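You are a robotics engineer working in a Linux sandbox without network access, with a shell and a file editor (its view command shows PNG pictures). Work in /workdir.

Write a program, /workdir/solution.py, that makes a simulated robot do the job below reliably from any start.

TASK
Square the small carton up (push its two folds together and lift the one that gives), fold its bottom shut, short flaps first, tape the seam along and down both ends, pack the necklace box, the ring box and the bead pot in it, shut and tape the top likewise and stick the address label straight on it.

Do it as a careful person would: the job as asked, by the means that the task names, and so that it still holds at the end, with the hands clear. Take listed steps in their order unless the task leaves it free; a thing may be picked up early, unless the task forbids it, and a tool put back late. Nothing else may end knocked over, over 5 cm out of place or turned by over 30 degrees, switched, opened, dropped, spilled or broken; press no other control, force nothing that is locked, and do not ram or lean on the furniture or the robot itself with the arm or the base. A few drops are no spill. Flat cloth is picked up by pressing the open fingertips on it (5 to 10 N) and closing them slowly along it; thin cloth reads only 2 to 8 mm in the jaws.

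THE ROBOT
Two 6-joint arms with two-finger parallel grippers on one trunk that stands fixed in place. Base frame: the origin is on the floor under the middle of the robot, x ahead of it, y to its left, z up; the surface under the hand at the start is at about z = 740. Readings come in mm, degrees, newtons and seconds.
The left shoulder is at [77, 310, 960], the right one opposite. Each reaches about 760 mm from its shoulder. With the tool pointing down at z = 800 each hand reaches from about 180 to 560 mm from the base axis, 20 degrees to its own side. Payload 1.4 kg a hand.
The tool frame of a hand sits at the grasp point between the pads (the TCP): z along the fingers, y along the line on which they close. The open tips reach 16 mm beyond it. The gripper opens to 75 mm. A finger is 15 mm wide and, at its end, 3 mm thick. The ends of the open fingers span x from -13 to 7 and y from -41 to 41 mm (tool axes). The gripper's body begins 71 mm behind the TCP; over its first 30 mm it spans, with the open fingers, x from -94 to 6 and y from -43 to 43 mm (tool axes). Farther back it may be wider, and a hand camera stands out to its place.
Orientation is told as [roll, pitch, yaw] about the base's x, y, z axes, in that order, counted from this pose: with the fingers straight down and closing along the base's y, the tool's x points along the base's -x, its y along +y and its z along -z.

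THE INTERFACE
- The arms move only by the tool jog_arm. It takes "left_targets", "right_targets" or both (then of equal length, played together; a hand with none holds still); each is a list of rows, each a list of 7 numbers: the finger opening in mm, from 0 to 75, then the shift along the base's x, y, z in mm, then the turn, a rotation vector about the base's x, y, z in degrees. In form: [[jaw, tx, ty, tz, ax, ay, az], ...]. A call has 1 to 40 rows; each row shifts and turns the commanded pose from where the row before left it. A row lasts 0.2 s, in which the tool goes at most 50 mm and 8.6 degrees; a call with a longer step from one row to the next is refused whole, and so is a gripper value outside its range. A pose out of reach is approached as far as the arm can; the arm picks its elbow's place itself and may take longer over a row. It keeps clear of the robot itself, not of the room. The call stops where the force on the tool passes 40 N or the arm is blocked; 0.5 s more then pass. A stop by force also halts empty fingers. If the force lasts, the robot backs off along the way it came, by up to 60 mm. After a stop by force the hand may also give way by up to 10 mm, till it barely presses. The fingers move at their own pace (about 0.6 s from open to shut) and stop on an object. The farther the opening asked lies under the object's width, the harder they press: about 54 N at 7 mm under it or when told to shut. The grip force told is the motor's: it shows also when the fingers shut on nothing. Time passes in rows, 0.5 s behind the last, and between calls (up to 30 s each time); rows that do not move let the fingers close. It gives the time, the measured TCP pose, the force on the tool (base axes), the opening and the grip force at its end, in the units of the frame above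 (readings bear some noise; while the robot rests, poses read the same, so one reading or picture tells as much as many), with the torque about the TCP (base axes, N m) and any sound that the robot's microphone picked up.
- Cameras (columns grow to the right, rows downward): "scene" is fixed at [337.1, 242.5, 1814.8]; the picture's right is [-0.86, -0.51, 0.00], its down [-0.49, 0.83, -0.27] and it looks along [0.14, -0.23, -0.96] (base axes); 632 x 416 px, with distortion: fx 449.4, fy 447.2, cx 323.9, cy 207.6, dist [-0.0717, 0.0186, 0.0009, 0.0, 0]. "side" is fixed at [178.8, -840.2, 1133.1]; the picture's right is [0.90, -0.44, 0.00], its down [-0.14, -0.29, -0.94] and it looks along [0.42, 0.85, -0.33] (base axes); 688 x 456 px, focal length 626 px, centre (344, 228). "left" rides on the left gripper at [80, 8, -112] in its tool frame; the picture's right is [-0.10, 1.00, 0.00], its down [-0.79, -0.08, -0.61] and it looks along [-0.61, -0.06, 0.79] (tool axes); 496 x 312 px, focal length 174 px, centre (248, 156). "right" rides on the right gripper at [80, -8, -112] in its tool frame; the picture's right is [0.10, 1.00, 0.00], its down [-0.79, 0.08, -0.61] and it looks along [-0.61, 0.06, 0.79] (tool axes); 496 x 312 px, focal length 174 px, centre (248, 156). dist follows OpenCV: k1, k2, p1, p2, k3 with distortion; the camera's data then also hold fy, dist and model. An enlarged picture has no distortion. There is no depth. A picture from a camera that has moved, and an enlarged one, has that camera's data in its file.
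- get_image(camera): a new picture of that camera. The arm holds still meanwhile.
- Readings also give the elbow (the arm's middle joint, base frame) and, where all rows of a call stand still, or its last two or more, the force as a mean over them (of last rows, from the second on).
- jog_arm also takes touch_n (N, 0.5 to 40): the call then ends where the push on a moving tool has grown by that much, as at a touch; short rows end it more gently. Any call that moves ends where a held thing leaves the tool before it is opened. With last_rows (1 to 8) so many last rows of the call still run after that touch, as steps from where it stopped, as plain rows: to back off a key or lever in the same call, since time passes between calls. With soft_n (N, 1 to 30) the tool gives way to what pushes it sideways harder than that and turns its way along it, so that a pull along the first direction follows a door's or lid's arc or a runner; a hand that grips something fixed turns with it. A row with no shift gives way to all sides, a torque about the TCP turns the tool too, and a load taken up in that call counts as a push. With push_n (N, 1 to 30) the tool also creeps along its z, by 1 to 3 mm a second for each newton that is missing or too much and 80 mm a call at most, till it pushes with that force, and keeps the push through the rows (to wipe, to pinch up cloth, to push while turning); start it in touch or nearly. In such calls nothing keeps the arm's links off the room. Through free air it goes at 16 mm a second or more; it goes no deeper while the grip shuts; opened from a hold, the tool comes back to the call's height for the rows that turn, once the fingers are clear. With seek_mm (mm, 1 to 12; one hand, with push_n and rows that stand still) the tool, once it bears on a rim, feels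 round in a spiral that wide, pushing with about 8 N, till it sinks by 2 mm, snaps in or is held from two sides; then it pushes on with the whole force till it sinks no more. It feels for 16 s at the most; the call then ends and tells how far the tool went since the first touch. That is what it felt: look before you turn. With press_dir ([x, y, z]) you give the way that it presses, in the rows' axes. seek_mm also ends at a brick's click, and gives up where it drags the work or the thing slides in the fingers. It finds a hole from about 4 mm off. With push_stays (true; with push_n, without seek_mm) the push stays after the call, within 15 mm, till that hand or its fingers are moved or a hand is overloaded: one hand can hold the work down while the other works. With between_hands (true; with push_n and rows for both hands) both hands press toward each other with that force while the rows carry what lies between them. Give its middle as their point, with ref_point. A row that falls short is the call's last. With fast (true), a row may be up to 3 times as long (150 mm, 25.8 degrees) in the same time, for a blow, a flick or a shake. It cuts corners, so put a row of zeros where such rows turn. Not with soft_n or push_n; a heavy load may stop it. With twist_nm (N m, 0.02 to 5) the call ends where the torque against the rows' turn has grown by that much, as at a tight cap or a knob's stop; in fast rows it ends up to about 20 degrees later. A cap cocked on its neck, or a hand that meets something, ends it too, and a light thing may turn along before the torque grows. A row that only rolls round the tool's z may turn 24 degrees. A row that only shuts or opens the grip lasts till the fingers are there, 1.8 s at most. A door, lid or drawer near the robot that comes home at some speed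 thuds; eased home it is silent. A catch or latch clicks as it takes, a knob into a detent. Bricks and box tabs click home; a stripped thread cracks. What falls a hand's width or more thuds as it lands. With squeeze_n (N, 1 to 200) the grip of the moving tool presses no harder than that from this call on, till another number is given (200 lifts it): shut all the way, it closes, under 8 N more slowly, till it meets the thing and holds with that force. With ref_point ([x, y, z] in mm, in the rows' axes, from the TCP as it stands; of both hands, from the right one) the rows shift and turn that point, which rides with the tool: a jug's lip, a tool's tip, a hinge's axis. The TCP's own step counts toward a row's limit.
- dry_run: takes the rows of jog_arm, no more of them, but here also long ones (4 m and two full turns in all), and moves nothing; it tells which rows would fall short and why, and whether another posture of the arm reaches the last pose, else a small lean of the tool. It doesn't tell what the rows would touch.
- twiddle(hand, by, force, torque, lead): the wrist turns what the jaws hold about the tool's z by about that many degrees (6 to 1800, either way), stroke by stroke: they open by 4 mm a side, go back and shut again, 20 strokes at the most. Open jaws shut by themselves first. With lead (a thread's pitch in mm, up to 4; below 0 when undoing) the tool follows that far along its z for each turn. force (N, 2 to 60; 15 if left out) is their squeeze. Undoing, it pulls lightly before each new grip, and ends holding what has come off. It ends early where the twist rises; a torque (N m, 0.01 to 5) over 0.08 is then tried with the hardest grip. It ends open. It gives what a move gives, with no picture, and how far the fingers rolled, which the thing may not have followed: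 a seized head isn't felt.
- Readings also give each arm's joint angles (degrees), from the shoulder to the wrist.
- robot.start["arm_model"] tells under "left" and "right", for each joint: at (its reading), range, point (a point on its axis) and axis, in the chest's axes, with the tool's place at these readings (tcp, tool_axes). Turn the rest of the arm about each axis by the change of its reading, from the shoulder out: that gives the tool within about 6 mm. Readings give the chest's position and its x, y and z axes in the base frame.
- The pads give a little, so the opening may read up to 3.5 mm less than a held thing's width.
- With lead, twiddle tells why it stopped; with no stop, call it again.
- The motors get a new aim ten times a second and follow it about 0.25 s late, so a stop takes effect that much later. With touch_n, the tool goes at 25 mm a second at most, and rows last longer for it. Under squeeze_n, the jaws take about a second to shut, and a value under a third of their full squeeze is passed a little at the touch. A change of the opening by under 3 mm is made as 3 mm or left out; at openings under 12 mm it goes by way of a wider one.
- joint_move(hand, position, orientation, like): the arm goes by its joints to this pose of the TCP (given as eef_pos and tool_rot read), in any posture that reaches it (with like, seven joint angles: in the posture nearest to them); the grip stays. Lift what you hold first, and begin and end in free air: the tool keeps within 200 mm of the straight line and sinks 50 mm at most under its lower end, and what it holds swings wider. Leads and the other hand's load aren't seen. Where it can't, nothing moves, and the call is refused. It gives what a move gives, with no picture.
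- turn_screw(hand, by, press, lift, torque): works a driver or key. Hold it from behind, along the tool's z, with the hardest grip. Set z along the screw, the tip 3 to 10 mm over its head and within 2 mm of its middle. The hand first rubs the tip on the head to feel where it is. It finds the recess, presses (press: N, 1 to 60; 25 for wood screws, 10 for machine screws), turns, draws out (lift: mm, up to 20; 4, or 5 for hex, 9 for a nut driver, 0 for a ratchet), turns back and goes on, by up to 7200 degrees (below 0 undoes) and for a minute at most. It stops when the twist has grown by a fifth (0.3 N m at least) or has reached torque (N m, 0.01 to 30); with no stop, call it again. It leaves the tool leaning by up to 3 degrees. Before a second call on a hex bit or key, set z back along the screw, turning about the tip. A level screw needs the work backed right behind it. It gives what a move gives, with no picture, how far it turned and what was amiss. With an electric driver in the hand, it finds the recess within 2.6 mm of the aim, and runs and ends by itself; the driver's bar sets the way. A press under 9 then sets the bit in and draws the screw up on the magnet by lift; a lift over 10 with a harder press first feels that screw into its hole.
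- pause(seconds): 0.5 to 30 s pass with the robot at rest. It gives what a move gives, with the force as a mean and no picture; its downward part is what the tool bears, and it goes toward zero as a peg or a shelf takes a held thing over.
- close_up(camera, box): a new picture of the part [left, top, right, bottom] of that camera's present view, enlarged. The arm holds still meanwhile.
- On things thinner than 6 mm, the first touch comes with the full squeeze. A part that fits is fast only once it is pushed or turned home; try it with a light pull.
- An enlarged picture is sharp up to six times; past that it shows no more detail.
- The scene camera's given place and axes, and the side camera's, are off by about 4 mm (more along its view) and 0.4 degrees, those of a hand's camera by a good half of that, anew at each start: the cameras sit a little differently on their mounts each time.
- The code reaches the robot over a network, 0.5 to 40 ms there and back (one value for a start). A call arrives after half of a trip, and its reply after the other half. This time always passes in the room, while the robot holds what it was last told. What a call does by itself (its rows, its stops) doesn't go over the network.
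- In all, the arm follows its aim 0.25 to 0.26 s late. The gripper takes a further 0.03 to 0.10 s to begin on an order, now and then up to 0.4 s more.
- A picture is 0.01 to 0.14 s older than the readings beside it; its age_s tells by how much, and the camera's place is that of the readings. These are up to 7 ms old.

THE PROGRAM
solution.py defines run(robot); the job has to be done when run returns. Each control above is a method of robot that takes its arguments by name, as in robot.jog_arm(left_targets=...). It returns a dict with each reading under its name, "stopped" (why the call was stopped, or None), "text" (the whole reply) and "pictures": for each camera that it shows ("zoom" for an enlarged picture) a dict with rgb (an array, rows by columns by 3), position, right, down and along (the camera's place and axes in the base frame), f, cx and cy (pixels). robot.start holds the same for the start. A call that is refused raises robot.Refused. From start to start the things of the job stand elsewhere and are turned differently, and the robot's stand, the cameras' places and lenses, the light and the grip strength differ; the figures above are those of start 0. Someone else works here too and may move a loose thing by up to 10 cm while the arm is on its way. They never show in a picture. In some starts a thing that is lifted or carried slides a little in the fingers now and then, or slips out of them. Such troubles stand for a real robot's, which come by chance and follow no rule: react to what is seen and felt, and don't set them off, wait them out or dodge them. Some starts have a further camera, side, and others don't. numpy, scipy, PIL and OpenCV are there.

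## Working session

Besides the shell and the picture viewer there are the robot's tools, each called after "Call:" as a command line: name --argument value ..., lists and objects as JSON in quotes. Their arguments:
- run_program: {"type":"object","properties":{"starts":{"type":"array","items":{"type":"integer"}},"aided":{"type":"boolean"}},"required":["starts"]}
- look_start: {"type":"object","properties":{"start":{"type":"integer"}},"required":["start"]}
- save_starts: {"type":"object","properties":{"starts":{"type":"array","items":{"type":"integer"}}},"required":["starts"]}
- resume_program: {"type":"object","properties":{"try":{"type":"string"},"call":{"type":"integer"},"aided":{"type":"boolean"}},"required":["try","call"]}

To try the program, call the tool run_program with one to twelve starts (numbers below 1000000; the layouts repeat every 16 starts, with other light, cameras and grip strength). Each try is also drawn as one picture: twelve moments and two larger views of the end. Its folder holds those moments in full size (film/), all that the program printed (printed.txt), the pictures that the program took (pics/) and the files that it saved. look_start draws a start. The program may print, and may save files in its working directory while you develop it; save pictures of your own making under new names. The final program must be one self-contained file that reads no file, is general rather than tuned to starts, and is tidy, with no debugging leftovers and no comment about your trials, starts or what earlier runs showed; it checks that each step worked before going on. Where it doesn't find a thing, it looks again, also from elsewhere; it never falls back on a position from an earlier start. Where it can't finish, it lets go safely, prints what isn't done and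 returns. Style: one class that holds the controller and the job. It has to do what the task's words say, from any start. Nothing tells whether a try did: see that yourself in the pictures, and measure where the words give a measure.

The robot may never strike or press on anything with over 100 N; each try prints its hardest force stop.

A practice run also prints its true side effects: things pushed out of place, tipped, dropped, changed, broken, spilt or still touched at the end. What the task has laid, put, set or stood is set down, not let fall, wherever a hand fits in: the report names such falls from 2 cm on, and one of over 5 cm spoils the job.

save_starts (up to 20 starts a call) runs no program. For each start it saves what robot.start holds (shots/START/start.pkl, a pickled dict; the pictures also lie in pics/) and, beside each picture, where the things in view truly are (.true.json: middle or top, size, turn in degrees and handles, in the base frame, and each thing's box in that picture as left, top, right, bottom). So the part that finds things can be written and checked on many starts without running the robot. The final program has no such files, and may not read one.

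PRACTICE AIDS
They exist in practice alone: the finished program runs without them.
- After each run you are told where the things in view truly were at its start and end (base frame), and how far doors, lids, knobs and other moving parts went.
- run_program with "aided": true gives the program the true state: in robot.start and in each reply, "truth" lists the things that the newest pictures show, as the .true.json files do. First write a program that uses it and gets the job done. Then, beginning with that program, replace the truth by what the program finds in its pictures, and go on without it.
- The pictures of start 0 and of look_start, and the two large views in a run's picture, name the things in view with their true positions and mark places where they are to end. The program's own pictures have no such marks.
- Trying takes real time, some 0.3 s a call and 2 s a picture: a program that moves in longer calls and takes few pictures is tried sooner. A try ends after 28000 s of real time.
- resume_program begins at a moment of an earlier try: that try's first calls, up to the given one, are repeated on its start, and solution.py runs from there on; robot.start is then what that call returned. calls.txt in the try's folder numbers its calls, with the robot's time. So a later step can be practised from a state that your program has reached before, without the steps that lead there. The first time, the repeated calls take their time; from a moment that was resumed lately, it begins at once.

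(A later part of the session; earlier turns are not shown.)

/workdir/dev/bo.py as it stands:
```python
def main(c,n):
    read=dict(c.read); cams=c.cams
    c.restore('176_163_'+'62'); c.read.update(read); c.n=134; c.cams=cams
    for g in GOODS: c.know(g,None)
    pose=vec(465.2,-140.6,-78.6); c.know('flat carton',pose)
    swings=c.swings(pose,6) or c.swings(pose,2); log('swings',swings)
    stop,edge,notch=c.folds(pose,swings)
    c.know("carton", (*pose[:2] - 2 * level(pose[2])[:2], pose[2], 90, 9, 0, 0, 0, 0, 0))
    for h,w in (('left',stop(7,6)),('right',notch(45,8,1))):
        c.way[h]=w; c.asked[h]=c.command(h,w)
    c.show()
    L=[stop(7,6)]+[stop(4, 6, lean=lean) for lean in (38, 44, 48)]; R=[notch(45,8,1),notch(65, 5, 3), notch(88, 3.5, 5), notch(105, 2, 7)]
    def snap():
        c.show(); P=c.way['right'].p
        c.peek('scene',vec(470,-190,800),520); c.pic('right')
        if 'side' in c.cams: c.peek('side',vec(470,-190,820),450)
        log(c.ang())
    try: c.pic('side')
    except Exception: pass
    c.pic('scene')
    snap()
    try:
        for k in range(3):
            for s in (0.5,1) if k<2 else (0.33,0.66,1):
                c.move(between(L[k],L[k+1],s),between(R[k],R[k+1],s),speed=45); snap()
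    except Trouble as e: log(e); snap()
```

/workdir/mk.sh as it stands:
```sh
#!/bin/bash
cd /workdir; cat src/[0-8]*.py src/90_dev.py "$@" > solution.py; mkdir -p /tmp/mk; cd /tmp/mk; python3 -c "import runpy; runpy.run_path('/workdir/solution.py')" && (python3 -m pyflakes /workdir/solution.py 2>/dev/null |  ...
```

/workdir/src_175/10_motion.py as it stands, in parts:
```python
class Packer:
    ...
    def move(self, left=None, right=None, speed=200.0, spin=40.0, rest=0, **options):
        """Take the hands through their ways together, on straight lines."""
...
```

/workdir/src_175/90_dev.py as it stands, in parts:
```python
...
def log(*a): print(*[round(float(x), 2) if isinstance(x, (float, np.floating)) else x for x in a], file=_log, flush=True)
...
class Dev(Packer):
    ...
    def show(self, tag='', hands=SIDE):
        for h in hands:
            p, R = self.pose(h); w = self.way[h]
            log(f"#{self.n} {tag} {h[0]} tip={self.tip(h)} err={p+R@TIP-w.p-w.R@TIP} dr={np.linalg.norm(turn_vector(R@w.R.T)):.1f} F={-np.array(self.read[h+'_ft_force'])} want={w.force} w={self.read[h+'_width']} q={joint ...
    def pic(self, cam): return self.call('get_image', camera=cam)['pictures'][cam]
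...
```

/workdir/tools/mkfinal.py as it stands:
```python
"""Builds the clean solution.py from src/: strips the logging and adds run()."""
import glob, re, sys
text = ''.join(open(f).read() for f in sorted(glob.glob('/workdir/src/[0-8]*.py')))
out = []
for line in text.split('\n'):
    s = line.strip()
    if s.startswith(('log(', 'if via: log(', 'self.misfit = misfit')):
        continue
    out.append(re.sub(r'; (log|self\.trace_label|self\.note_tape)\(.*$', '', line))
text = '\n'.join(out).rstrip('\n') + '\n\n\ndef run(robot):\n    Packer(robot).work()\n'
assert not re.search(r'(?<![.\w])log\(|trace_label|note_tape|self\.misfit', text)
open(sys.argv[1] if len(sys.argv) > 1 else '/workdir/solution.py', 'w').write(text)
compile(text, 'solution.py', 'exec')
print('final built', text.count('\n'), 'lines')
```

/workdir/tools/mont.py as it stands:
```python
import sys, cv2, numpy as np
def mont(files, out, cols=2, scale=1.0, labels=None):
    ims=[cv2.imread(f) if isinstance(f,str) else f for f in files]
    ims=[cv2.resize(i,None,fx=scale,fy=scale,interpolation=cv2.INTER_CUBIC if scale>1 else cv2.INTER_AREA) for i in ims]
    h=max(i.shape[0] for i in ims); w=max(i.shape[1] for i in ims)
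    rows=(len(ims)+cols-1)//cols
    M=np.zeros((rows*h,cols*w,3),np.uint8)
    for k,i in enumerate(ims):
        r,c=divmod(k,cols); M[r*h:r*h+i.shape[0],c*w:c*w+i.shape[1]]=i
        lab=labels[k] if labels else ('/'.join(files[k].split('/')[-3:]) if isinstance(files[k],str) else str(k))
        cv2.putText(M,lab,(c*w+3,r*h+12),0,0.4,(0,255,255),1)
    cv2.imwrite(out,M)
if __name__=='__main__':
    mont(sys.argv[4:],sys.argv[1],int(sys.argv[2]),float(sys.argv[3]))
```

Call:
resume_program --try "176_start163" --call 134 --aided true

```text
start 163: the program ran to its end; ended at 265 s after 33 calls; force stops 0; side effects: order carton right is still touched; order carton back is still touched; order carton left is still touched; picture: runs/177_start163/film.png
truly, at the start (base frame, mm): small carton middle [449.0, -176.0, 742.0], turned 13.0 degrees; necklace box middle [453.0, 86.0, 753.0], turned -86.0 degrees; small carton inside top [459.0, -220.0, 813.0], turned 13.0 degrees; ring box middle [375.0, 43.0, 758.0], turned -52.0 degrees; bead pot middle [376.0, 126.0, 767.0], turned 144.0 degrees; address label middle [629.0, 96.0, 815.0], turned -112.0 degrees; small carton left top flap middle [401.0, -103.0, 748.0], turned to 0.0 degrees (shut 90.0, open 0.0); small carton left wall middle [420.0, -183.0, 748.0], turned to 2.0 degrees (shut 90.0, open 0.0); small carton front top flap middle [429.0, -92.0, 742.0], turned to 0.0 degrees (shut 90.0, open 0.0); small carton left bottom flap middle [438.0, -263.0, 748.0], turned to 0.0 degrees (shut 90.0, open 0.0); small carton front bottom flap middle [468.0, -260.0, 742.0], turned to 0.0 degrees (shut 90.0, open 0.0); small carton back top flap middle [566.0, -61.0, 751.0], turned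 to 0.0 degrees (shut 90.0, open 0.0); small carton back wall middle [585.0, -145.0, 751.0], turned to 178.0 degrees (shut 90.0, open 0.0); small carton back bottom flap middle [605.0, -229.0, 751.0], turned to 0.0 degrees (shut 90.0, open 0.0); small carton right top flap middle [596.0, -58.0, 744.0], turned to -0.0 degrees (shut 90.0, open 0.0); small carton right bottom flap middle [633.0, -218.0, 744.0], turned to -0.0 degrees (shut 90.0, open 0.0)
truly, at the end (base frame, mm): small carton middle [462.0, -118.0, 743.0], turned -71.0 degrees; necklace box middle [491.0, 159.0, 753.0], turned -41.0 degrees; small carton inside top [420.0, -134.0, 815.0], turned -71.0 degrees; ring box middle [350.0, 221.0, 758.0], turned -8.0 degrees; bead pot middle [376.0, 126.0, 767.0], turned 144.0 degrees; address label middle [629.0, 96.0, 815.0], turned -112.0 degrees; small carton left wall middle [425.0, -13.0, 815.0], turned to 98.7 degrees (shut 90.0, open 0.0); small carton back wall middle [455.0, -100.0, 885.0], turned to 81.3 degrees (shut 90.0, open 0.0); small carton right wall middle [492.0, -205.0, 813.0], turned to 98.7 degrees (shut 90.0, open 0.0); small carton left bottom flap middle [347.0, -40.0, 815.0], turned to 0.0 degrees (shut 90.0, open 0.0); small carton right bottom flap middle [414.0, -232.0, 813.0], turned to -0.0 degrees (shut 90.0, open 0.0); small carton back bottom flap middle [374.0, -128.0, 885.0], turned to 0.5 degrees (shut 90.0, open 0.0); small carton left top flap middle [503.0, 14.0, 815.0], turned to 0.3 degrees (shut 90.0, open 0.0); small carton right top flap middle [570.0, -178.0, 813.0], turned to -0.0 degrees (shut 90.0, open 0.0); small carton front bottom flap middle [380.0, -147.0, 744.0], turned to 0.9 degrees (shut 90.0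, open 0.0); small carton back top flap middle [537.0, -71.0, 885.0], turned to 0.0 degrees (shut 90.0, open 0.0)
truly, parts that move: small carton left top flap turns from 90 (shut) to 0 (open) degrees: 0 at the start, 0 to 0.4 on the way, 0.3 at the end; small carton left wall turns from 90 (shut) to 0 (open) degrees: 2 at the start, 2 to 98.7 on the way, 98.7 at the end; small carton front top flap turns from 90 (shut) to 0 (open) degrees: 0 at the start, 0 to 0 on the way, 0 at the end; small carton left bottom flap turns from 90 (shut) to 0 (open) degrees: 0 at the start, 0 to 0 on the way, 0 at the end; small carton front bottom flap turns from 90 (shut) to 0 (open) degrees: 0 at the start, 0 to 0.9 on the way, 0.9 at the end; small carton back top flap turns from 90 (shut) to 0 (open) degrees: 0 at the start, 0 to 0 on the way, 0 at the end; small carton back wall turns from 90 (shut) to 0 (open) degrees: 178 at the start, 81.3 to 178 on the way, 81.3 at the end; small carton back bottom flap turns from 90 (shut) to 0 (open) degrees: 0 at the start, 0 to 0.5 on the way, 0.5 at the end
```

```bash
cd /workdir; cut -c1-220 runs/177_start163/log.txt; ls runs/177_start163/pics | grep png | tr '\n' ' '
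```

```text
swings [0, 24]
#134  l tip=[420.  -29.8 741.7] err=[-6.9  1.7 -0.1] dr=1.5 F=[ 2.7 -6.3 -6.2] want=[ 1.4 -6.9 -6. ] w=0.0 q=[30. 50. 96. 11. 64. 49.]
#134  r tip=[ 489.4 -301.8  839.2] err=[-0.7  3.7  1.3] dr=0.4 F=[-2.9  6.4 -1.4] want=[-2.5  7.6 -1. ] w=75.0 q=[-11.  45.  74.  63.  52. -57.]
#136  l tip=[420.  -29.8 741.7] err=[-6.9  1.7 -0.1] dr=1.5 F=[ 2.7 -6.3 -6.2] want=[ 1.4 -6.9 -6. ] w=0.0 q=[30. 50. 96. 11. 64. 49.]
#136  r tip=[ 489.4 -301.8  839.2] err=[-0.7  3.7  1.3] dr=0.4 F=[-2.9  6.4 -1.4] want=[-2.5  7.6 -1. ] w=75.0 q=[-11.  45.  74.  63.  52. -57.]
wall 36.7 bot 0 0 None 0 top 0 0 0 0
#140  l tip=[420.  -29.5 741.1] err=[-6.9  2.1 -0.6] dr=1.4 F=[ 2.2 -5.7 -6.2] want=[ 1.1 -5.4 -6. ] w=0.0 q=[30. 50. 97.  9. 63. 49.]
#140  r tip=[ 490.1 -288.6  852.9] err=[ 3.9 -2.6  1.1] dr=1.6 F=[-2.1  7.1 -2.8] want=[-2.1  6.2 -2. ] w=75.0 q=[ -9.  42.  76.  62.  53. -55.]
wall 44.7 bot 0 0 0 0 top 0 0 0 0
#144  l tip=[420.1 -29.1 740.9] err=[-6.8  2.5 -0.7] dr=1.5 F=[ 2.5 -3.  -5.5] want=[ 0.8 -3.9 -6. ] w=0.0 q=[29. 50. 98.  6. 62. 49.]
#144  r tip=[ 489.4 -273.8  864.9] err=[ 7.1 -7.4 -0.9] dr=3.0 F=[-0.8  5.8 -2.8] want=[-1.7  4.7 -3. ] w=75.0 q=[ -7.  39.  78.  60.  54. -52.]
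wall 52.8 bot 0 0 0 0 top 0 0 0 0
#148  l tip=[420.  -29.2 741. ] err=[-7.   2.6 -0.6] dr=1.7 F=[ 1.2 -4.3 -5.3] want=[ 0.8 -3.9 -6. ] w=0.0 q=[ 29.  50. 100.   3.  60.  49.]
#148  r tip=[ 490.3 -255.2  875. ] err=[ 13.4 -15.3   2.7] dr=4.7 F=[-0.6  6.8 -6.6] want=[-1.5  4.  -4. ] w=75.0 q=[ -4.  36.  80.  57.  56. -48.]
wall 61.4 bot 0 0 0 0 top 0 0 0 0
#152  l tip=[420.1 -28.8 741.5] err=[-6.9  3.   0.1] dr=1.8 F=[-0.4 -3.5 -5.1] want=[ 0.8 -3.9 -6. ] w=0.0 q=[ 28.  50. 103.  -2.  57.  50.]
#152  r tip=[ 486.4 -230.   886.1] err=[ 14.9 -16.7   7.3] dr=5.6 F=[-1.3  6.  -9.8] want=[-1.3  3.3 -5. ] w=75.0 q=[ -0.  33.  83.  55.  57. -44.]
wall 73.1 bot 0 0 0 0 top 0 0 0 0
#156  l tip=[420.  -29.  740.7] err=[-6.9  2.9 -0.6] dr=1.7 F=[ 2.  -5.9 -7.3] want=[ 0.8 -3.9 -6. ] w=0.0 q=[ 27.  50. 104.  -4.  56.  50.]
#156  r tip=[ 481.1 -209.3  883.9] err=[12.  -8.3  6.7] dr=4.5 F=[-0.1  2.6 -5.4] want=[-1.1  2.8 -5.7] w=75.0 q=[  2.  32.  85.  53.  56. -41.]
wall 83.3 bot 0 0 1 0 top 0 0 0 0
#160  l tip=[420.1 -29.  740.7] err=[-6.9  3.  -0.6] dr=1.9 F=[ 1.7 -4.6 -8.7] want=[ 0.8 -3.9 -6. ] w=0.0 q=[ 27.  51. 104.  -6.  55.  51.]
#160  r tip=[ 476.5 -193.3  883.8] err=[ 9.9 -4.6  8.1] dr=3.2 F=[-2.2  2.5 -9.7] want=[-1.   2.3 -6.3] w=75.0 q=[  4.  32.  86.  51.  56. -38.]
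wall 90.7 bot 0 0 1 0 top 0 0 0 0
#164  l tip=[420.  -28.7 740.8] err=[-7.   3.3 -0.5] dr=2.0 F=[ 2.3 -5.3 -8.2] want=[ 0.8 -3.9 -6. ] w=0.0 q=[ 27.  51. 105.  -8.  53.  51.]
#164  r tip=[ 471.  -177.   881.6] err=[ 7.  -0.9  7.5] dr=2.2 F=[-1.1  0.4 -5.9] want=[-0.8  1.8 -7. ] w=75.0 q=[  6.  32.  87.  50.  55. -36.]
wall 98.7 bot 0 0 1 0 top 0 0 0 0
END cpu 0.31
164_side.png 165_scene.png 166_zoom.png 167_right.png 168_zoom.png 170_zoom.png 171_right.png 172_zoom.png 174_zoom.png 175_right.png 176_zoom.png 178_zoom.png 179_right.png 180_zoom.png 182_zoom.png 183_right.png 184_zoom.png 186_zoom.png 187_right.png 188_zoom.png 190_zoom.png 191_right.png 192_zoom.png 194_zoom.png 195_right.png 196_zoom.png 
```

```bash
cd /workdir; P=runs/177_start163/pics; python3 tools/mont.py view/a.png 4 0.6 $P/{166,174,182,194}_zoom.png $P/{168,176,184,196}_zoom.png $P/{167,175,183,195}_right.png
```

```text
(no output)
```

View /workdir/view/a.png

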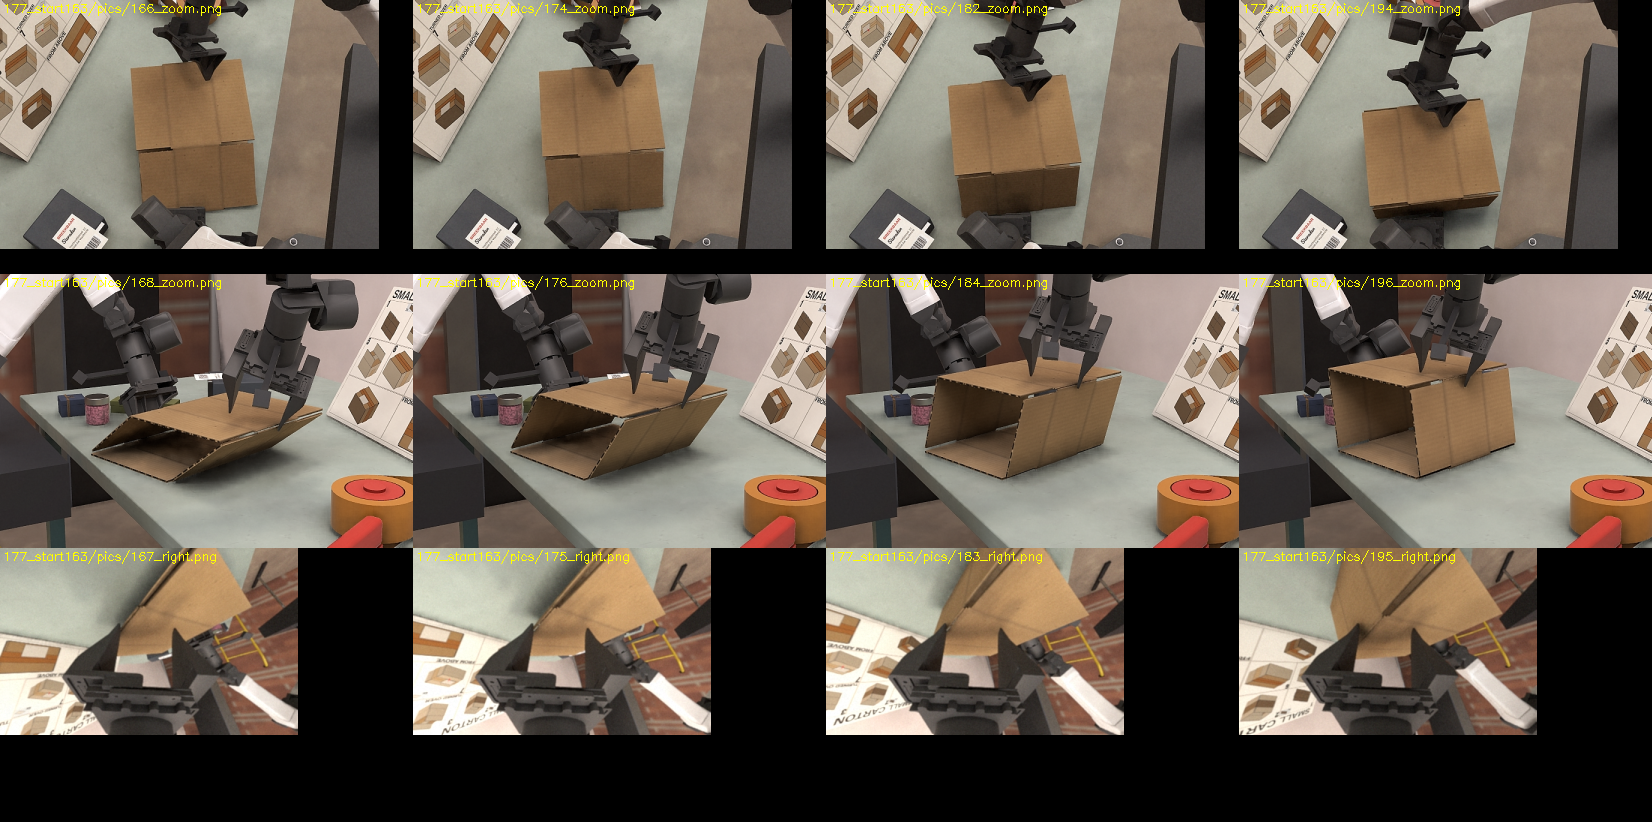

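```bash
cd /workdir; python3 - <<'E'
s=open('dev/bo.py').read()
i=s.index("    try: c.pic('side')")
s=s[:i]+'''    try: c.move(L[1:],R[1:],speed=45)
    except Trouble as e: log(e)
    c.show(); c.pic('side'); c.pic('scene'); snap()
'''
open('dev/bo2.py','w').write(s)
E
./mk.sh dev/bo2.py
```

```text
built
```

Call:
resume_program --try "176_start163" --call 134 --aided true

```text
start 163: the program ran to its end; ended at 261 s after 6 calls; force stops 0; side effects: order carton right is still touched; order carton back is still touched; order carton left is still touched; picture: runs/178_start163/film.png
truly, at the start (base frame, mm): small carton middle [449.0, -176.0, 742.0], turned 13.0 degrees; necklace box middle [453.0, 86.0, 753.0], turned -86.0 degrees; small carton inside top [459.0, -220.0, 813.0], turned 13.0 degrees; ring box middle [375.0, 43.0, 758.0], turned -52.0 degrees; bead pot middle [376.0, 126.0, 767.0], turned 144.0 degrees; address label middle [629.0, 96.0, 815.0], turned -112.0 degrees; small carton left top flap middle [401.0, -103.0, 748.0], turned to 0.0 degrees (shut 90.0, open 0.0); small carton left wall middle [420.0, -183.0, 748.0], turned to 2.0 degrees (shut 90.0, open 0.0); small carton front top flap middle [429.0, -92.0, 742.0], turned to 0.0 degrees (shut 90.0, open 0.0); small carton left bottom flap middle [438.0, -263.0, 748.0], turned to 0.0 degrees (shut 90.0, open 0.0); small carton front bottom flap middle [468.0, -260.0, 742.0], turned to 0.0 degrees (shut 90.0, open 0.0); small carton back top flap middle [566.0, -61.0, 751.0], turned to 0.0 degrees (shut 90.0, open 0.0); small carton back wall middle [585.0, -145.0, 751.0], turned to 178.0 degrees (shut 90.0, open 0.0); small carton back bottom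 flap middle [605.0, -229.0, 751.0], turned to 0.0 degrees (shut 90.0, open 0.0); small carton right top flap middle [596.0, -58.0, 744.0], turned to -0.0 degrees (shut 90.0, open 0.0); small carton right bottom flap middle [633.0, -218.0, 744.0], turned to -0.0 degrees (shut 90.0, open 0.0)
truly, at the end (base frame, mm): small carton middle [459.0, -119.0, 743.0], turned -69.0 degrees; necklace box middle [491.0, 159.0, 753.0], turned -41.0 degrees; small carton inside top [418.0, -136.0, 815.0], turned -69.0 degrees; ring box middle [350.0, 221.0, 758.0], turned -8.0 degrees; bead pot middle [376.0, 126.0, 767.0], turned 144.0 degrees; address label middle [629.0, 96.0, 815.0], turned -112.0 degrees; small carton left wall middle [420.0, -15.0, 815.0], turned to 98.0 degrees (shut 90.0, open 0.0); small carton back wall middle [453.0, -102.0, 885.0], turned to 82.0 degrees (shut 90.0, open 0.0); small carton right wall middle [492.0, -206.0, 813.0], turned to 98.0 degrees (shut 90.0, open 0.0); small carton left bottom flap middle [343.0, -45.0, 815.0], turned to 0.0 degrees (shut 90.0, open 0.0); small carton right bottom flap middle [415.0, -235.0, 813.0], turned to -0.0 degrees (shut 90.0, open 0.0); small carton back bottom flap middle [372.0, -133.0, 885.0], turned to 0.5 degrees (shut 90.0, open 0.0); small carton left top flap middle [497.0, 14.0, 815.0], turned to 0.3 degrees (shut 90.0, open 0.0); small carton right top flap middle [569.0, -177.0, 813.0], turned to -0.0 degrees (shut 90.0, open 0.0); small carton back top flap middle [534.0, -72.0, 885.0], turned to 0.0 degrees (shut 90.0, open 0.0); small carton front bottom flap middle [379.0, -150.0, 743.0], turned to 1.0 degrees (shut 90.0, open 0.0)
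truly, parts that move: small carton left top flap turns from 90 (shut) to 0 (open) degrees: 0 at the start, 0 to 0.3 on the way, 0.3 at the end; small carton left wall turns from 90 (shut) to 0 (open) degrees: 2 at the start, 2 to 98 on the way, 98 at the end; small carton front top flap turns from 90 (shut) to 0 (open) degrees: 0 at the start, 0 to 0 on the way, 0 at the end; small carton left bottom flap turns from 90 (shut) to 0 (open) degrees: 0 at the start, 0 to 0 on the way, 0 at the end; small carton front bottom flap turns from 90 (shut) to 0 (open) degrees: 0 at the start, 0 to 1 on the way, 1 at the end; small carton back top flap turns from 90 (shut) to 0 (open) degrees: 0 at the start, 0 to 0 on the way, 0 at the end; small carton back wall turns from 90 (shut) to 0 (open) degrees: 178 at the start, 82 to 178 on the way, 82 at the end; small carton back bottom flap turns from 90 (shut) to 0 (open) degrees: 0 at the start, 0 to 0.5 on the way, 0.5 at the end
```

```bash
cd /workdir; cut -c1-220 runs/178_start163/log.txt
```

```text
swings [0, 24]
#134  l tip=[420.  -29.8 741.7] err=[-6.9  1.7 -0.1] dr=1.5 F=[ 2.7 -6.3 -6.2] want=[ 1.4 -6.9 -6. ] w=0.0 q=[30. 50. 96. 11. 64. 49.]
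#134  r tip=[ 489.4 -301.8  839.2] err=[-0.7  3.7  1.3] dr=0.4 F=[-2.9  6.4 -1.4] want=[-2.5  7.6 -1. ] w=75.0 q=[-11.  45.  74.  63.  52. -57.]
#135  l tip=[420.1 -28.8 740.7] err=[-6.9  3.2 -0.5] dr=1.8 F=[ 1.2 -4.8 -6.9] want=[ 0.8 -3.9 -6. ] w=0.0 q=[ 27.  51. 105.  -8.  54.  51.]
#135  r tip=[ 471.6 -178.1  882.1] err=[ 7.6 -1.9  8. ] dr=2.3 F=[-2.3  1.  -9. ] want=[-0.8  1.8 -7. ] w=75.0 q=[  6.  32.  87.  50.  56. -36.]
#137  l tip=[420.1 -28.8 740.7] err=[-6.9  3.2 -0.5] dr=1.8 F=[ 1.2 -4.8 -6.9] want=[ 0.8 -3.9 -6. ] w=0.0 q=[ 27.  51. 105.  -8.  54.  51.]
#137  r tip=[ 471.6 -178.1  882.1] err=[ 7.6 -1.9  8. ] dr=2.3 F=[-2.3  1.  -9. ] want=[-0.8  1.8 -7. ] w=75.0 q=[  6.  32.  87.  50.  56. -36.]
wall 98.0 bot 0 0 1 0 top 0 0 None 0
END cpu 0.12
```

```bash
cd /workdir; python3 - <<'E'
s=open('dev/bo2.py').read()
s=s.replace("    try: c.move(L[1:],R[1:],speed=45)\n    except Trouble as e: log(e)\n","    log(c.robot.start['text'][:1500])\n").replace("c.n=134","c.n=135")
open('dev/bo3.py','w').write(s)
E
./mk.sh dev/bo3.py
```

```text
built
```

Call:
resume_program --try "176_start163" --call 135

```text
start 163: the program ran to its end; ended at 261 s after 5 calls; force stops 1, the hardest at 40 N; side effects: order carton right is still touched; order carton left is still touched; picture: runs/179_start163/film.png
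truly, at the start (base frame, mm): small carton middle [449.0, -176.0, 742.0], turned 13.0 degrees; necklace box middle [453.0, 86.0, 753.0], turned -86.0 degrees; small carton inside top [459.0, -220.0, 813.0], turned 13.0 degrees; ring box middle [375.0, 43.0, 758.0], turned -52.0 degrees; bead pot middle [376.0, 126.0, 767.0], turned 144.0 degrees; address label middle [629.0, 96.0, 815.0], turned -112.0 degrees; small carton left top flap middle [401.0, -103.0, 748.0], turned to 0.0 degrees (shut 90.0, open 0.0); small carton left wall middle [420.0, -183.0, 748.0], turned to 2.0 degrees (shut 90.0, open 0.0); small carton front top flap middle [429.0, -92.0, 742.0], turned to 0.0 degrees (shut 90.0, open 0.0); small carton left bottom flap middle [438.0, -263.0, 748.0], turned to 0.0 degrees (shut 90.0, open 0.0); small carton front bottom flap middle [468.0, -260.0, 742.0], turned to 0.0 degrees (shut 90.0, open 0.0); small carton back top flap middle [566.0, -61.0, 751.0], turned to 0.0 degrees (shut 90.0, open 0.0); small carton back wall middle [585.0, -145.0, 751.0], turned to 178.0 degrees (shut 90.0, open 0.0); small carton back bottom flap middle [605.0, -229.0, 751.0], turned to 0.0 degrees (shut 90.0, open 0.0); small carton right top flap middle [596.0, -58.0, 744.0], turned to -0.0 degrees (shut 90.0, open 0.0); small carton right bottom flap middle [633.0, -218.0, 744.0], turned to -0.0 degrees (shut 90.0, open 0.0)
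truly, at the end (base frame, mm): small carton middle [459.0, -118.0, 744.0], turned -68.0 degrees; necklace box middle [491.0, 159.0, 753.0], turned -41.0 degrees; small carton inside top [417.0, -135.0, 815.0], turned -68.0 degrees; ring box middle [350.0, 221.0, 758.0], turned -8.0 degrees; bead pot middle [376.0, 126.0, 767.0], turned 144.0 degrees; address label middle [629.0, 96.0, 815.0], turned -112.0 degrees; small carton left wall middle [426.0, -40.0, 813.0], turned to 75.2 degrees (shut 90.0, open 0.0); small carton back wall middle [470.0, -151.0, 883.0], turned to 104.8 degrees (shut 90.0, open 0.0); small carton right wall middle [503.0, -229.0, 814.0], turned to 75.2 degrees (shut 90.0, open 0.0); small carton right bottom flap middle [427.0, -260.0, 812.0], turned to -0.0 degrees (shut 90.0, open 0.0); small carton back bottom flap middle [390.0, -184.0, 881.0], turned to 0.5 degrees (shut 90.0, open 0.0); small carton left bottom flap middle [350.0, -72.0, 812.0], turned to 0.0 degrees (shut 90.0, open 0.0); small carton left top flap middle [502.0, -9.0, 815.0], turned to 0.3 degrees (shut 90.0, open 0.0); small carton right top flap middle [579.0, -197.0, 816.0], turned to -0.0 degrees (shut 90.0, open 0.0); small carton back top flap middle [550.0, -118.0, 885.0], turned to 0.0 degrees (shut 90.0, open 0.0); small carton front bottom flap middle [380.0, -151.0, 743.0], turned to 1.0 degrees (shut 90.0, open 0.0)
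truly, parts that move: small carton left top flap turns from 90 (shut) to 0 (open) degrees: 0 at the start, 0 to 0.3 on the way, 0.3 at the end; small carton left wall turns from 90 (shut) to 0 (open) degrees: 2 at the start, 2 to 75.2 on the way, 75.2 at the end; small carton front top flap turns from 90 (shut) to 0 (open) degrees: 0 at the start, 0 to 0 on the way, 0 at the end; small carton left bottom flap turns from 90 (shut) to 0 (open) degrees: 0 at the start, 0 to 0 on the way, 0 at the end; small carton front bottom flap turns from 90 (shut) to 0 (open) degrees: 0 at the start, 0 to 1 on the way, 1 at the end; small carton back top flap turns from 90 (shut) to 0 (open) degrees: 0 at the start, 0 to 0 on the way, 0 at the end; small carton back wall turns from 90 (shut) to 0 (open) degrees: 178 at the start, 104.8 to 178 on the way, 104.8 at the end; small carton back bottom flap turns from 90 (shut) to 0 (open) degrees: 0 at the start, 0 to 0.5 on the way, 0.5 at the end
```

```bash
cd /workdir; cut -c1-220 runs/179_start163/log.txt; P=runs/179_start163/pics; python3 tools/mont.py view/a.png 3 0.9 $P/*_zoom.png $P/*right.png
```

```text
swings [0, 24]
#135  l tip=[419.4 -27.9 742.3] err=[-7.5  3.6  0.5] dr=9.0 F=[ 0.8 -2.3 -0.8] want=[ 1.4 -6.9 -6. ] w=0.0 q=[ 27.  50. 103.  -3.  56.  50.]
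#135  r tip=[ 489.2 -222.7  884.5] err=[-0.9 82.8 46.6] dr=7.2 F=[-0.9  0.6  0.6] want=[-2.5  7.6 -1. ] w=75.0 q=[  1.  32.  84.  52.  58. -42.]
time_s: 260.7
left_eef_pos: [410.2, -17.4, 755.6]
left_tool_rot: [-44.0, 3.3, 12.2]
left_ft_force: [-0.8, 2.3, 0.8]
left_moment: [0.0, -0.04, -0.01]
left_width: 0.0
left_grip_force: 29.7
left_joint angles: [27.3, 50.1, 0.0, 103.3, -3.2, 55.9, 50.2]
left_elbow: [258.1, 198.2, 1129.0]
right_eef_pos: [479.5, -230.3, 893.7]
right_tool_rot: [16.7, -29.3, 41.9]
right_ft_force: [0.9, -0.6, -0.6]
right_moment: [0.01, -0.01, -0.05]
right_width: 75.0
right_grip_force: 0.1
right_joint angles: [1.0, 32.5, 0.0, 84.0, 52.2, 58.4, -42.1]
right_elbow: [222.0, -297.0, 1183.2]
left joints allow a turn about the tool's z of: [170.0, -60.0]
right joints allow a turn about the tool's z of: [170.0, -70.0]
chest position: [-0.0, 0.1, 960.0]
chest axes: [[1.0, 0.0, 0.0], [0.0, 1.0, 0.0], [0.0, 0.0, 1.0]]
stops so far: 1, the hardest at 40 N
stopped in row 16 (right hand): the force on the tool passed its limit at 40 N (the readings are from after the stop); the commanded pose is now the measured one
#135  l tip=[419.4 -27.9 742.3] err=[-7.5  3.6  0.5] dr=9.0 F=[ 0.8 -2.3 -0.8] want=[ 1.4 -6.9 -6. ] w=0.0 q=[ 27.  50. 103.  -3.  56.  50.]
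#135  r tip=[ 489.2 -222.7  884.5] err=[-0.9 82.8 46.6] dr=7.2 F=[-0.9  0.6  0.6] want=[-2.5  7.6 -1. ] w=75.0 q=[  1.  32.  84.  52.  58. -42.]
#137  l tip=[419.4 -27.9 742.3] err=[-7.5  3.6  0.5] dr=9.0 F=[ 0.8 -2.3 -0.8] want=[ 1.4 -6.9 -6. ] w=0.0 q=[ 27.  50. 103.  -3.  56.  50.]
#137  r tip=[ 489.2 -222.7  884.5] err=[-0.9 82.8 46.6] dr=7.2 F=[-0.9  0.6  0.6] want=[-2.5  7.6 -1. ] w=75.0 q=[  1.  32.  84.  52.  58. -42.]
wall None bot None None None None top None None None None
END cpu 0.09
```

View /workdir/view/a.png

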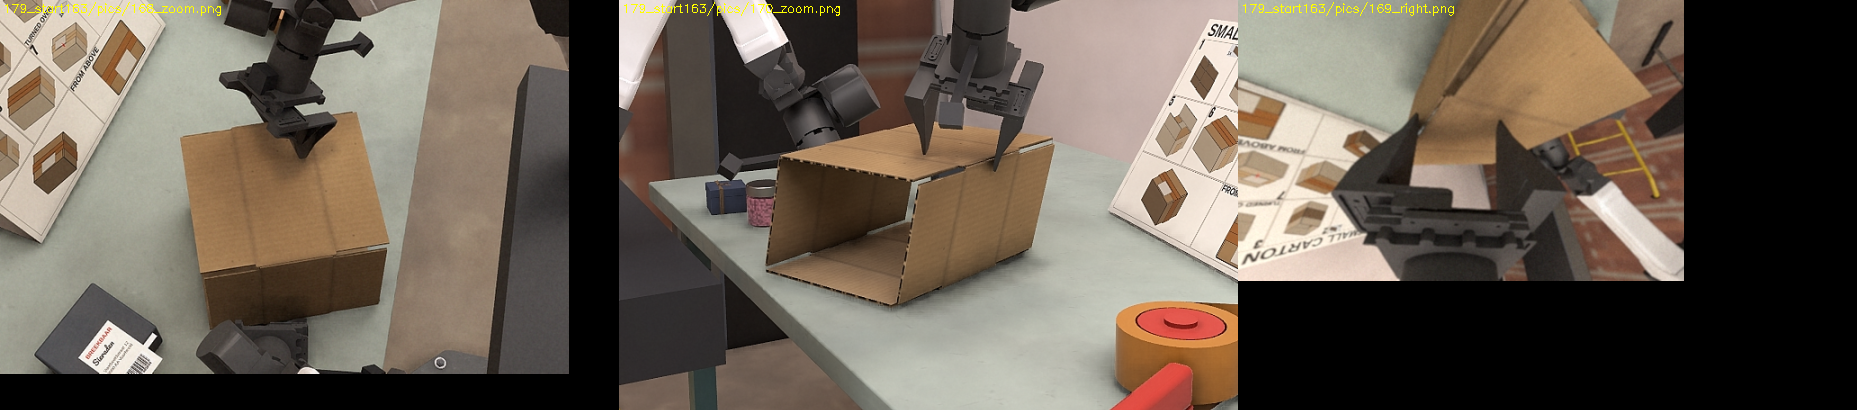

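```bash
cd /workdir; python3 tools/mkfinal.py; awk 'length>130' solution.py; python3 -m pyflakes solution.py; wc solution.py; grep -nE "log\(|open\(|pickle|truth|trace|note_tape|start [0-9]" solution.py; sed -n 1,330p solution.py
```

```text
final built 2238 lines
  2238  15622 123053 solution.py
767:        colour = np.log(cv2.GaussianBlur(picture["rgb"].astype(np.float32), (0, 0), 0.7) + 6)
787:        top &= free & (np.abs(view.red) < 0.2) & (np.abs(view.yellow - 0.05) < 0.25) & (view.light > np.log(70))
792:        return View(*view[:4], red, yellow, light, free, np.log(255 + 6) - self.tints[camera][2])
1331:    def reopen(self):
"""Squares a carton up, shuts and tapes its bottom, packs it, shuts and tapes its top and labels it.

Units are mm, degrees and newtons, in the robot's base frame as the scene camera sees it.
"""
import re
from collections import Counter, namedtuple
from functools import partial
from itertools import product

import cv2
import numpy as np
from scipy.optimize import least_squares
from scipy.spatial.transform import Rotation

X, Y, Z = np.eye(3)
NONE = np.zeros(3)
TABLE = 740.0
DOWN = np.diag([-1.0, 1.0, -1.0])           # tool axes with the fingers straight down
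TIP = np.array([0.0, 0.0, 16.0])            # the fingertips in the tool's frame
TIPS = np.array(list(product((-8, 7), (-3, 3), (16,))), float)     # their corners, when they are shut
NIB = np.array([-8.0, -37.5, 16.0])         # the corner of an open finger that catches the flat carton's fold
LENS = np.array([80.0, 0.0, -112.0])        # a hand's camera in the tool's frame
SIDE = {"left": 1, "right": -1}
OTHER = {"left": "right", "right": "left"}

# The arms: link lengths, joint ranges and joint stiffness (N m / rad).
UPPER, FORE, LINK = 264.0, np.hypot(245, 60), 74.0
BEND = np.degrees(np.arctan2(60, 245))
HAND = np.array([44.0, 0.0, 166.3])
RANGE = np.array([[-148, 173], [-88, 118], [2, 175], [-88, 88], [2, 178], [-118, 118]], float)
STIFF = np.array([80.0, 80.0, 80.0, 10.0, 10.0, 10.0])
LAG = 105.0         # how far a command may lie beyond the tool without the arm's being taken for blocked
# How far an arm may differ from its readings: six joint zeros, its base's place and its camera's place.
SKEW_SPREAD = np.array([0.7, 0.4, 0.5, 2.5, 1.5, 3.0, 15, 12, 4, 2.5, 2.5, 2.5])

# Where a hand is wanted: TCP, tool axes, opening, and the force and the torque about the TCP that it exerts.
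Way = namedtuple("Way", "p R jaw force torque")
# A block: its middle, its axes and half of its size.
Block = namedtuple("Block", "p R half")
# A picture: the camera, three colour maps (logarithms, 0 on the table top), where the robot hides nothing,
# and the greatest light that it can show.
View = namedtuple("View", "p R f centre red yellow light free glare", defaults=(None, 1.0))

TRUNK = Block(np.zeros(3), np.eye(3), np.array([182.0, 600, 892]))          # what the robot keeps its hands out of
BULK = np.array([(0, 0, 16), *product((6, -94), (-43, 43), (-71, -101)), *product((-14, -74), (-30, 30), (-195,)),
                 *product((80,), (-15, 15), (-112,))], float)               # the hand's outermost points


class Trouble(Exception):
    """A step has failed."""


# -------------------------------------------------------------------- geometry

def vec(*values):
    return np.array(values, float)


def norm(v):
    return np.linalg.norm(v, axis=-1)


def unit(v):
    return v / norm(v)


def sin(degrees):
    return np.sin(np.radians(degrees))


def cos(degrees):
    return np.cos(np.radians(degrees))


def heading(v):
    return np.degrees(np.arctan2(v[1], v[0]))


def level(degrees):
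    """The level direction with this heading."""
    return vec(cos(degrees), sin(degrees), 0)


def nearest(angle, to, period=360):
    return to + (angle - to + period / 2) % period - period / 2


def turn(axis, degrees=1.0):
    """The matrix of a turn about an axis, or of a rotation vector in degrees."""
    return cv2.Rodrigues(np.radians(np.asarray(axis, float) * degrees))[0]


def turn_vector(R):
    return np.degrees(Rotation.from_matrix(R).as_rotvec())


def axes(z, x):
    """Tool axes with the fingers along z and the camera's side towards x."""
    z = unit(z)
    x = unit(x - z * (x @ z))
    return np.column_stack([x, np.cross(z, x), z])


def grid(xs, ys, zs):
    return np.array(list(product(xs, ys, zs)), float)


def grown(points, by):
    return (points[:, None] + grid(*[(-by, by)] * 3)).reshape(-1, 3)


def corners(block, grow=0.0):
    return block.p + (grid(*[(-1, 1)] * 3) * (block.half + grow)) @ block.R.T


def around(points, yaw):
    """The upright block, turned by yaw, that holds some points."""
    R = turn(Z, yaw)
    low, high = (points @ R).min(axis=0), (points @ R).max(axis=0)
    return Block(R @ (low + high) / 2, R, (high - low) / 2)


def outside(points, block):
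    """How far the nearest of some points lies outside a block (below 0: inside)."""
    beyond = np.abs((points - block.p) @ block.R) - block.half
    return (norm(np.maximum(beyond, 0)) + np.minimum(beyond.max(axis=1), 0)).min()


# -------------------------------------------------------------------- the arms

def joints_for(hand, p, R):
    """The joint angles for a tool pose."""
    side = SIDE[hand]
    wrist = p - R @ HAND - vec(60, 300 * side, 960)
    swing = heading(wrist)
    local = turn(Z, -swing) @ R
    pitch = np.degrees(np.arctan2(-local[2, 2], local[0, 2]))
    yaw = np.degrees(np.arcsin(np.clip(local[1, 2], -1, 1)))
    rest = (turn(Y, pitch) @ turn(Z, yaw)).T @ local
    roll = np.degrees(np.arctan2(rest[2, 1], rest[1, 1]))
    out, up = np.hypot(*wrist[:2]) - 20 - LINK * cos(pitch), wrist[2] + LINK * sin(pitch)
    elbow = np.degrees(np.arccos(np.clip((out ** 2 + up ** 2 - UPPER ** 2 - FORE ** 2) / (2 * UPPER * FORE), -1, 1)))
    shoulder = np.degrees(np.arctan2(out, up) - np.arctan2(FORE * sin(elbow), UPPER + FORE * cos(elbow)))
    return vec(-side * swing, shoulder, elbow + BEND, pitch - (shoulder + elbow + BEND - 90), 90 + side * yaw, -side * roll)


def chain(hand, q):
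    """Points on the six joints' axes, those axes, the TCP and the tool axes at some joint angles."""
    side = SIDE[hand]
    base, R1 = vec(60, 300 * side, 960), turn(Z, -side * q[0])
    shoulder = base + R1 @ vec(20, 0, 0)
    elbow = shoulder + R1 @ turn(Y, q[1]) @ vec(0, 0, UPPER)
    R3 = R1 @ turn(Y, q[1] + q[2] - 90)
    fourth = elbow + R3 @ vec(245, 0, 60)
    R4 = R3 @ turn(Y, q[3])
    wrist = fourth + R4 @ vec(LINK, 0, 0)
    R = R4 @ turn(Z, side * (q[4] - 90)) @ turn(X, -side * q[5]) @ turn(Y, 90)
    points = np.array([base, shoulder, elbow, fourth, wrist, wrist])
    hinges = np.array([-side * Z, R1[:, 1], R1[:, 1], R1[:, 1], side * R4[:, 2], -side * R[:, 2]])
    return points, hinges, wrist + R @ HAND, R


def leeway(hand, q):
    """About how many degrees a posture keeps from the joints' ends, a stretched elbow and the robot's trunk."""
    points, _, p, R = chain(hand, q)
    trunk = min(outside(p + BULK @ R.T, TRUNK), outside(points[3:5], TRUNK) - 30)
    return min((q - RANGE[:, 0]).min(), (RANGE[:, 1] - q).min(), (q[2] - BEND - 12) / 2, trunk / 2.5)


def spine(hand, q):
    """Points along the middle of an arm, from the shoulder into the hand."""
    points, _, p, R = chain(hand, q)
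    knots = [*points[1:5], p + R @ vec(0, 0, -86)]
    return np.vstack([np.linspace(a, b, count) for a, b, count in zip(knots, knots[1:], (8, 12, 4, 5))])


def hand_parts(jaw):
    """The fingers, the gripper's body, its motor and the camera as convex parts in the tool's frame."""
    sections = ((-8, 16, 3), (-25, -5, 7), (-60, -35, 15), (-100, -52, 24), (-94, -71, 24))
    fingers = [np.vstack([grid((7, x / 2, x), (s * jaw / 2, s * (jaw / 2 + thick)), (z,)) for x, z, thick in sections])
               for s in (1, -1)]
    return fingers + [grid(range(-94, 7, 20), (-43, -14, 14, 43), (-71, -101)), grid((-14, -74), (-30, 30), (-130, -166, -195)),
                      grid((10, 40, 68, 92), (-20, 20), (-100, -124))]


def wrist_motor(hand, p, R):
    """Points of the motor that stands out from the wrist at a tool pose."""
    wrist = p - R @ HAND
    aside = level(heading(wrist - vec(60, 300 * SIDE[hand], 0)) + 90)
    out = unit(np.cross(R[:, 2], aside))
    return wrist + grid((50, 100), (-27, 27), (-27, 27)) @ np.array([out, aside, np.cross(out, aside)])


def touch(point, R, jaw=0.0, push=NONE, at=TIP):
    """The way that brings the tool's point `at` to a point and pushes there."""
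    lever = R @ at
    return Way(point - lever, R, jaw, np.asarray(push, float), np.cross(lever, push) / 1000)


def grasp_axes(side, tilt=0.0, lean=0.0):
    """Tool axes for a grip from above with the camera on a side; a tilt takes the hand away from that side."""
    R = axes(-Z, side)
    return turn(R[:, 0], lean) @ turn(R[:, 1], tilt) @ R


def carried(way, pose, goal):
    """The way that goes along with a thing from one pose on the table to another."""
    T = turn(Z, goal[2] - pose[2])
    return way._replace(p=vec(*goal[:2], 0) + T @ (way.p - vec(*pose[:2], 0)), R=T @ way.R)


def between(a, b, share):
    R = turn(turn_vector(b.R @ a.R.T), share) @ a.R
    return Way(a.p + (b.p - a.p) * share, R, b.jaw, a.force + (b.force - a.force) * share,
               a.torque + (b.torque - a.torque) * share)


# -------------------------------------------------------------------- pictures

def project(view, points):
    local = (points - view.p) @ view.R
    return local[..., :2] / np.maximum(local[..., 2:], 5) * view.f + view.centre


def on_level(view, pixel, z=TABLE):
    """The point at a height that a pixel shows."""
    ray = view.R @ vec(*(pixel - view.centre) / view.f, 1)
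    return view.p + ray * (z - view.p[2]) / ray[2]


def nudged(view, change):
    """The same picture, as taken by a camera that is shifted and turned."""
    return view._replace(p=view.p + change[:3], R=turn(change[3:]) @ view.R)


def sample(view, image, points):
    """The values of an image at a sheet of points in the room."""
    where = (project(view, points) - 0.5).astype(np.float32)
    return cv2.remap(image.astype(np.float32), where[..., 0], where[..., 1], cv2.INTER_LINEAR)


def silhouette(view, parts, window=None, fine=1, shades=None):
    """The share of each pixel that convex parts cover; the window is (left, top, columns, rows, pixel size).

    Parts with shades are layers that hide each other, and the first of them is flat."""
    left, top, columns, rows, size = window or (0, 0, *view.light.shape[::-1], 1)
    canvas = np.zeros((rows * fine, columns * fine), np.uint8)
    layers = list(zip(parts, shades or [1] * len(parts)))
    if shades and np.linalg.det(parts[0][:3] - view.p) < 0:
        layers.reverse()
    for part, shade in layers:
        points = np.clip((project(view, part) - (left, top)) * fine / size - 0.5, -8000, 8000)
        cv2.fillConvexPoly(canvas, cv2.convexHull(np.round(points * 16).astype(np.int32)), 255 * shade, cv2.LINE_8, 4)
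    return cv2.resize(canvas, (columns, rows), interpolation=cv2.INTER_AREA).astype(np.float32) / 255


def search(sight, shape, guess, yaws, region, shades=None):
    """The pose, within a region of the table, at which a shape covers a mask best."""
    view, mask, known = sight
    rows, columns = np.array(mask.shape) // 2
    evidence = cv2.resize((mask * known + 0.3 * ~known).astype(np.float32), (columns, rows), interpolation=cv2.INTER_AREA)
    allowed = silhouette(view, region, (0, 0, columns, rows, 2)) > 0
    anchor = project(view, vec(*guess[:2], TABLE))
    best = (-np.inf, guess)
    for yaw in yaws:
        parts = shape([*guess[:2], yaw, *guess[3:]])
        radius = min(int(np.abs(project(view, np.vstack(parts)) - anchor).max() / 2) + 5, columns)
        cover = silhouette(view, parts, (*(anchor - 2 * radius - 1), 2 * radius + 1, 2 * radius + 1, 2), 1, shades)
        rim = cv2.dilate(cover, np.ones((7, 7))) - cover
        kernel = cover / (cover.sum() + 1) - 0.5 * rim / (rim.sum() + 1)
        score = cv2.filter2D(evidence, -1, kernel, borderType=cv2.BORDER_CONSTANT)
        _, top, _, pixel = cv2.minMaxLoc(np.where(allowed, score, -1))
        if top > best[0]:
            best = (top, [*on_level(view, 2 * vec(*pixel) + 1)[:2], yaw, *guess[3:]])
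    return vec(*best[1])


def fit(sights, shape, guess, spread, blurs=(7, 4, 2, 1, 1), moved=lambda view, x: view, shades=None):
    """Fit the silhouette of shape(x) to masks; a sight is a view, a mask and where that mask can be trusted.

    Those numbers of x that have no spread are kept. Gives x, its information matrix, and the share of the silhouette
    that is wrong or could not be seen."""
    guess, spread = np.array(guess, float), np.maximum(np.pad(spread, (0, len(guess) - len(spread))), 1e-6)
    crops = []
    for view, mask, known in sights:
        points = project(view, np.vstack(shape(guess)))
        extent = np.ptp(points, axis=0).max()
        low = np.maximum(points.min(axis=0) - 0.25 * extent - 6, 0).astype(int)
        high = np.minimum(points.max(axis=0) + 0.25 * extent + 6, mask.shape[::-1]).astype(int)
        size = max(1, round((high - low).max() / 220))
        columns, rows = (high - low) // size
        if min(columns, rows) > 8:
            cut = np.s_[low[1]:low[1] + rows * size, low[0]:low[0] + columns * size]
            crops.append((view, (*low, columns, rows, size), *(
                cv2.resize(image[cut].astype(np.float32), (columns, rows), interpolation=cv2.INTER_AREA)
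                for image in (mask * known, known))))
    if not crops:
        return guess, np.diag(spread ** -2), 1.0

    def misfit(x, blur):
        parts = shape(x)
        return np.concatenate([
            cv2.GaussianBlur(silhouette(moved(view, x), parts, window, 4, shades) * known - mask, (0, 0), blur)
            [::blur, ::blur].ravel() for view, window, mask, known in crops]) * blur ** 1.5

    x, free = guess.copy(), spread > 1e-5
    for blur in blurs:
        for _ in range(3):
            miss, steps = misfit(x, blur), spread * 0.02 * (blur + 1)
            slopes = np.column_stack([misfit(x + step, blur) - misfit(x - step, blur) if step.max() > 1e-5 else 0 * miss
                                      for step in np.diag(steps)]) / (2 * steps)
            information = slopes.T @ slopes + np.diag(spread ** -2)
            x -= free * np.linalg.solve(information, slopes.T @ miss + (x - guess) / spread ** 2)
    wrong = seen = whole = 0.0
    for view, window, mask, known in crops:
        cover = silhouette(moved(view, x), shape(x), window, 4, shades)
        close = cv2.blur(cover, (max(window[2:4]) // 10,) * 2) + cover > 0.01
        wrong += np.abs(cover * known - mask)[close].sum()
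        seen, whole = seen + (cover * known).sum(), whole + cover.sum()
    return x, information, wrong / seen if seen > 0.3 * whole > 0 else 1.0


# -------------------------------------------------------------------- the things
# A thing's pose begins with x, y and yaw; its shape is a list of convex parts.

def placed(parts, x, y, yaw):
    return [part @ turn(Z, yaw).T + vec(x, y, TABLE) for part in parts]
def disc(x, y, radius, heights):
python3.13: No module named pyflakes
```

```bash
cd /workdir; cp solution.py final_180.py
```

```text
(no output)
```

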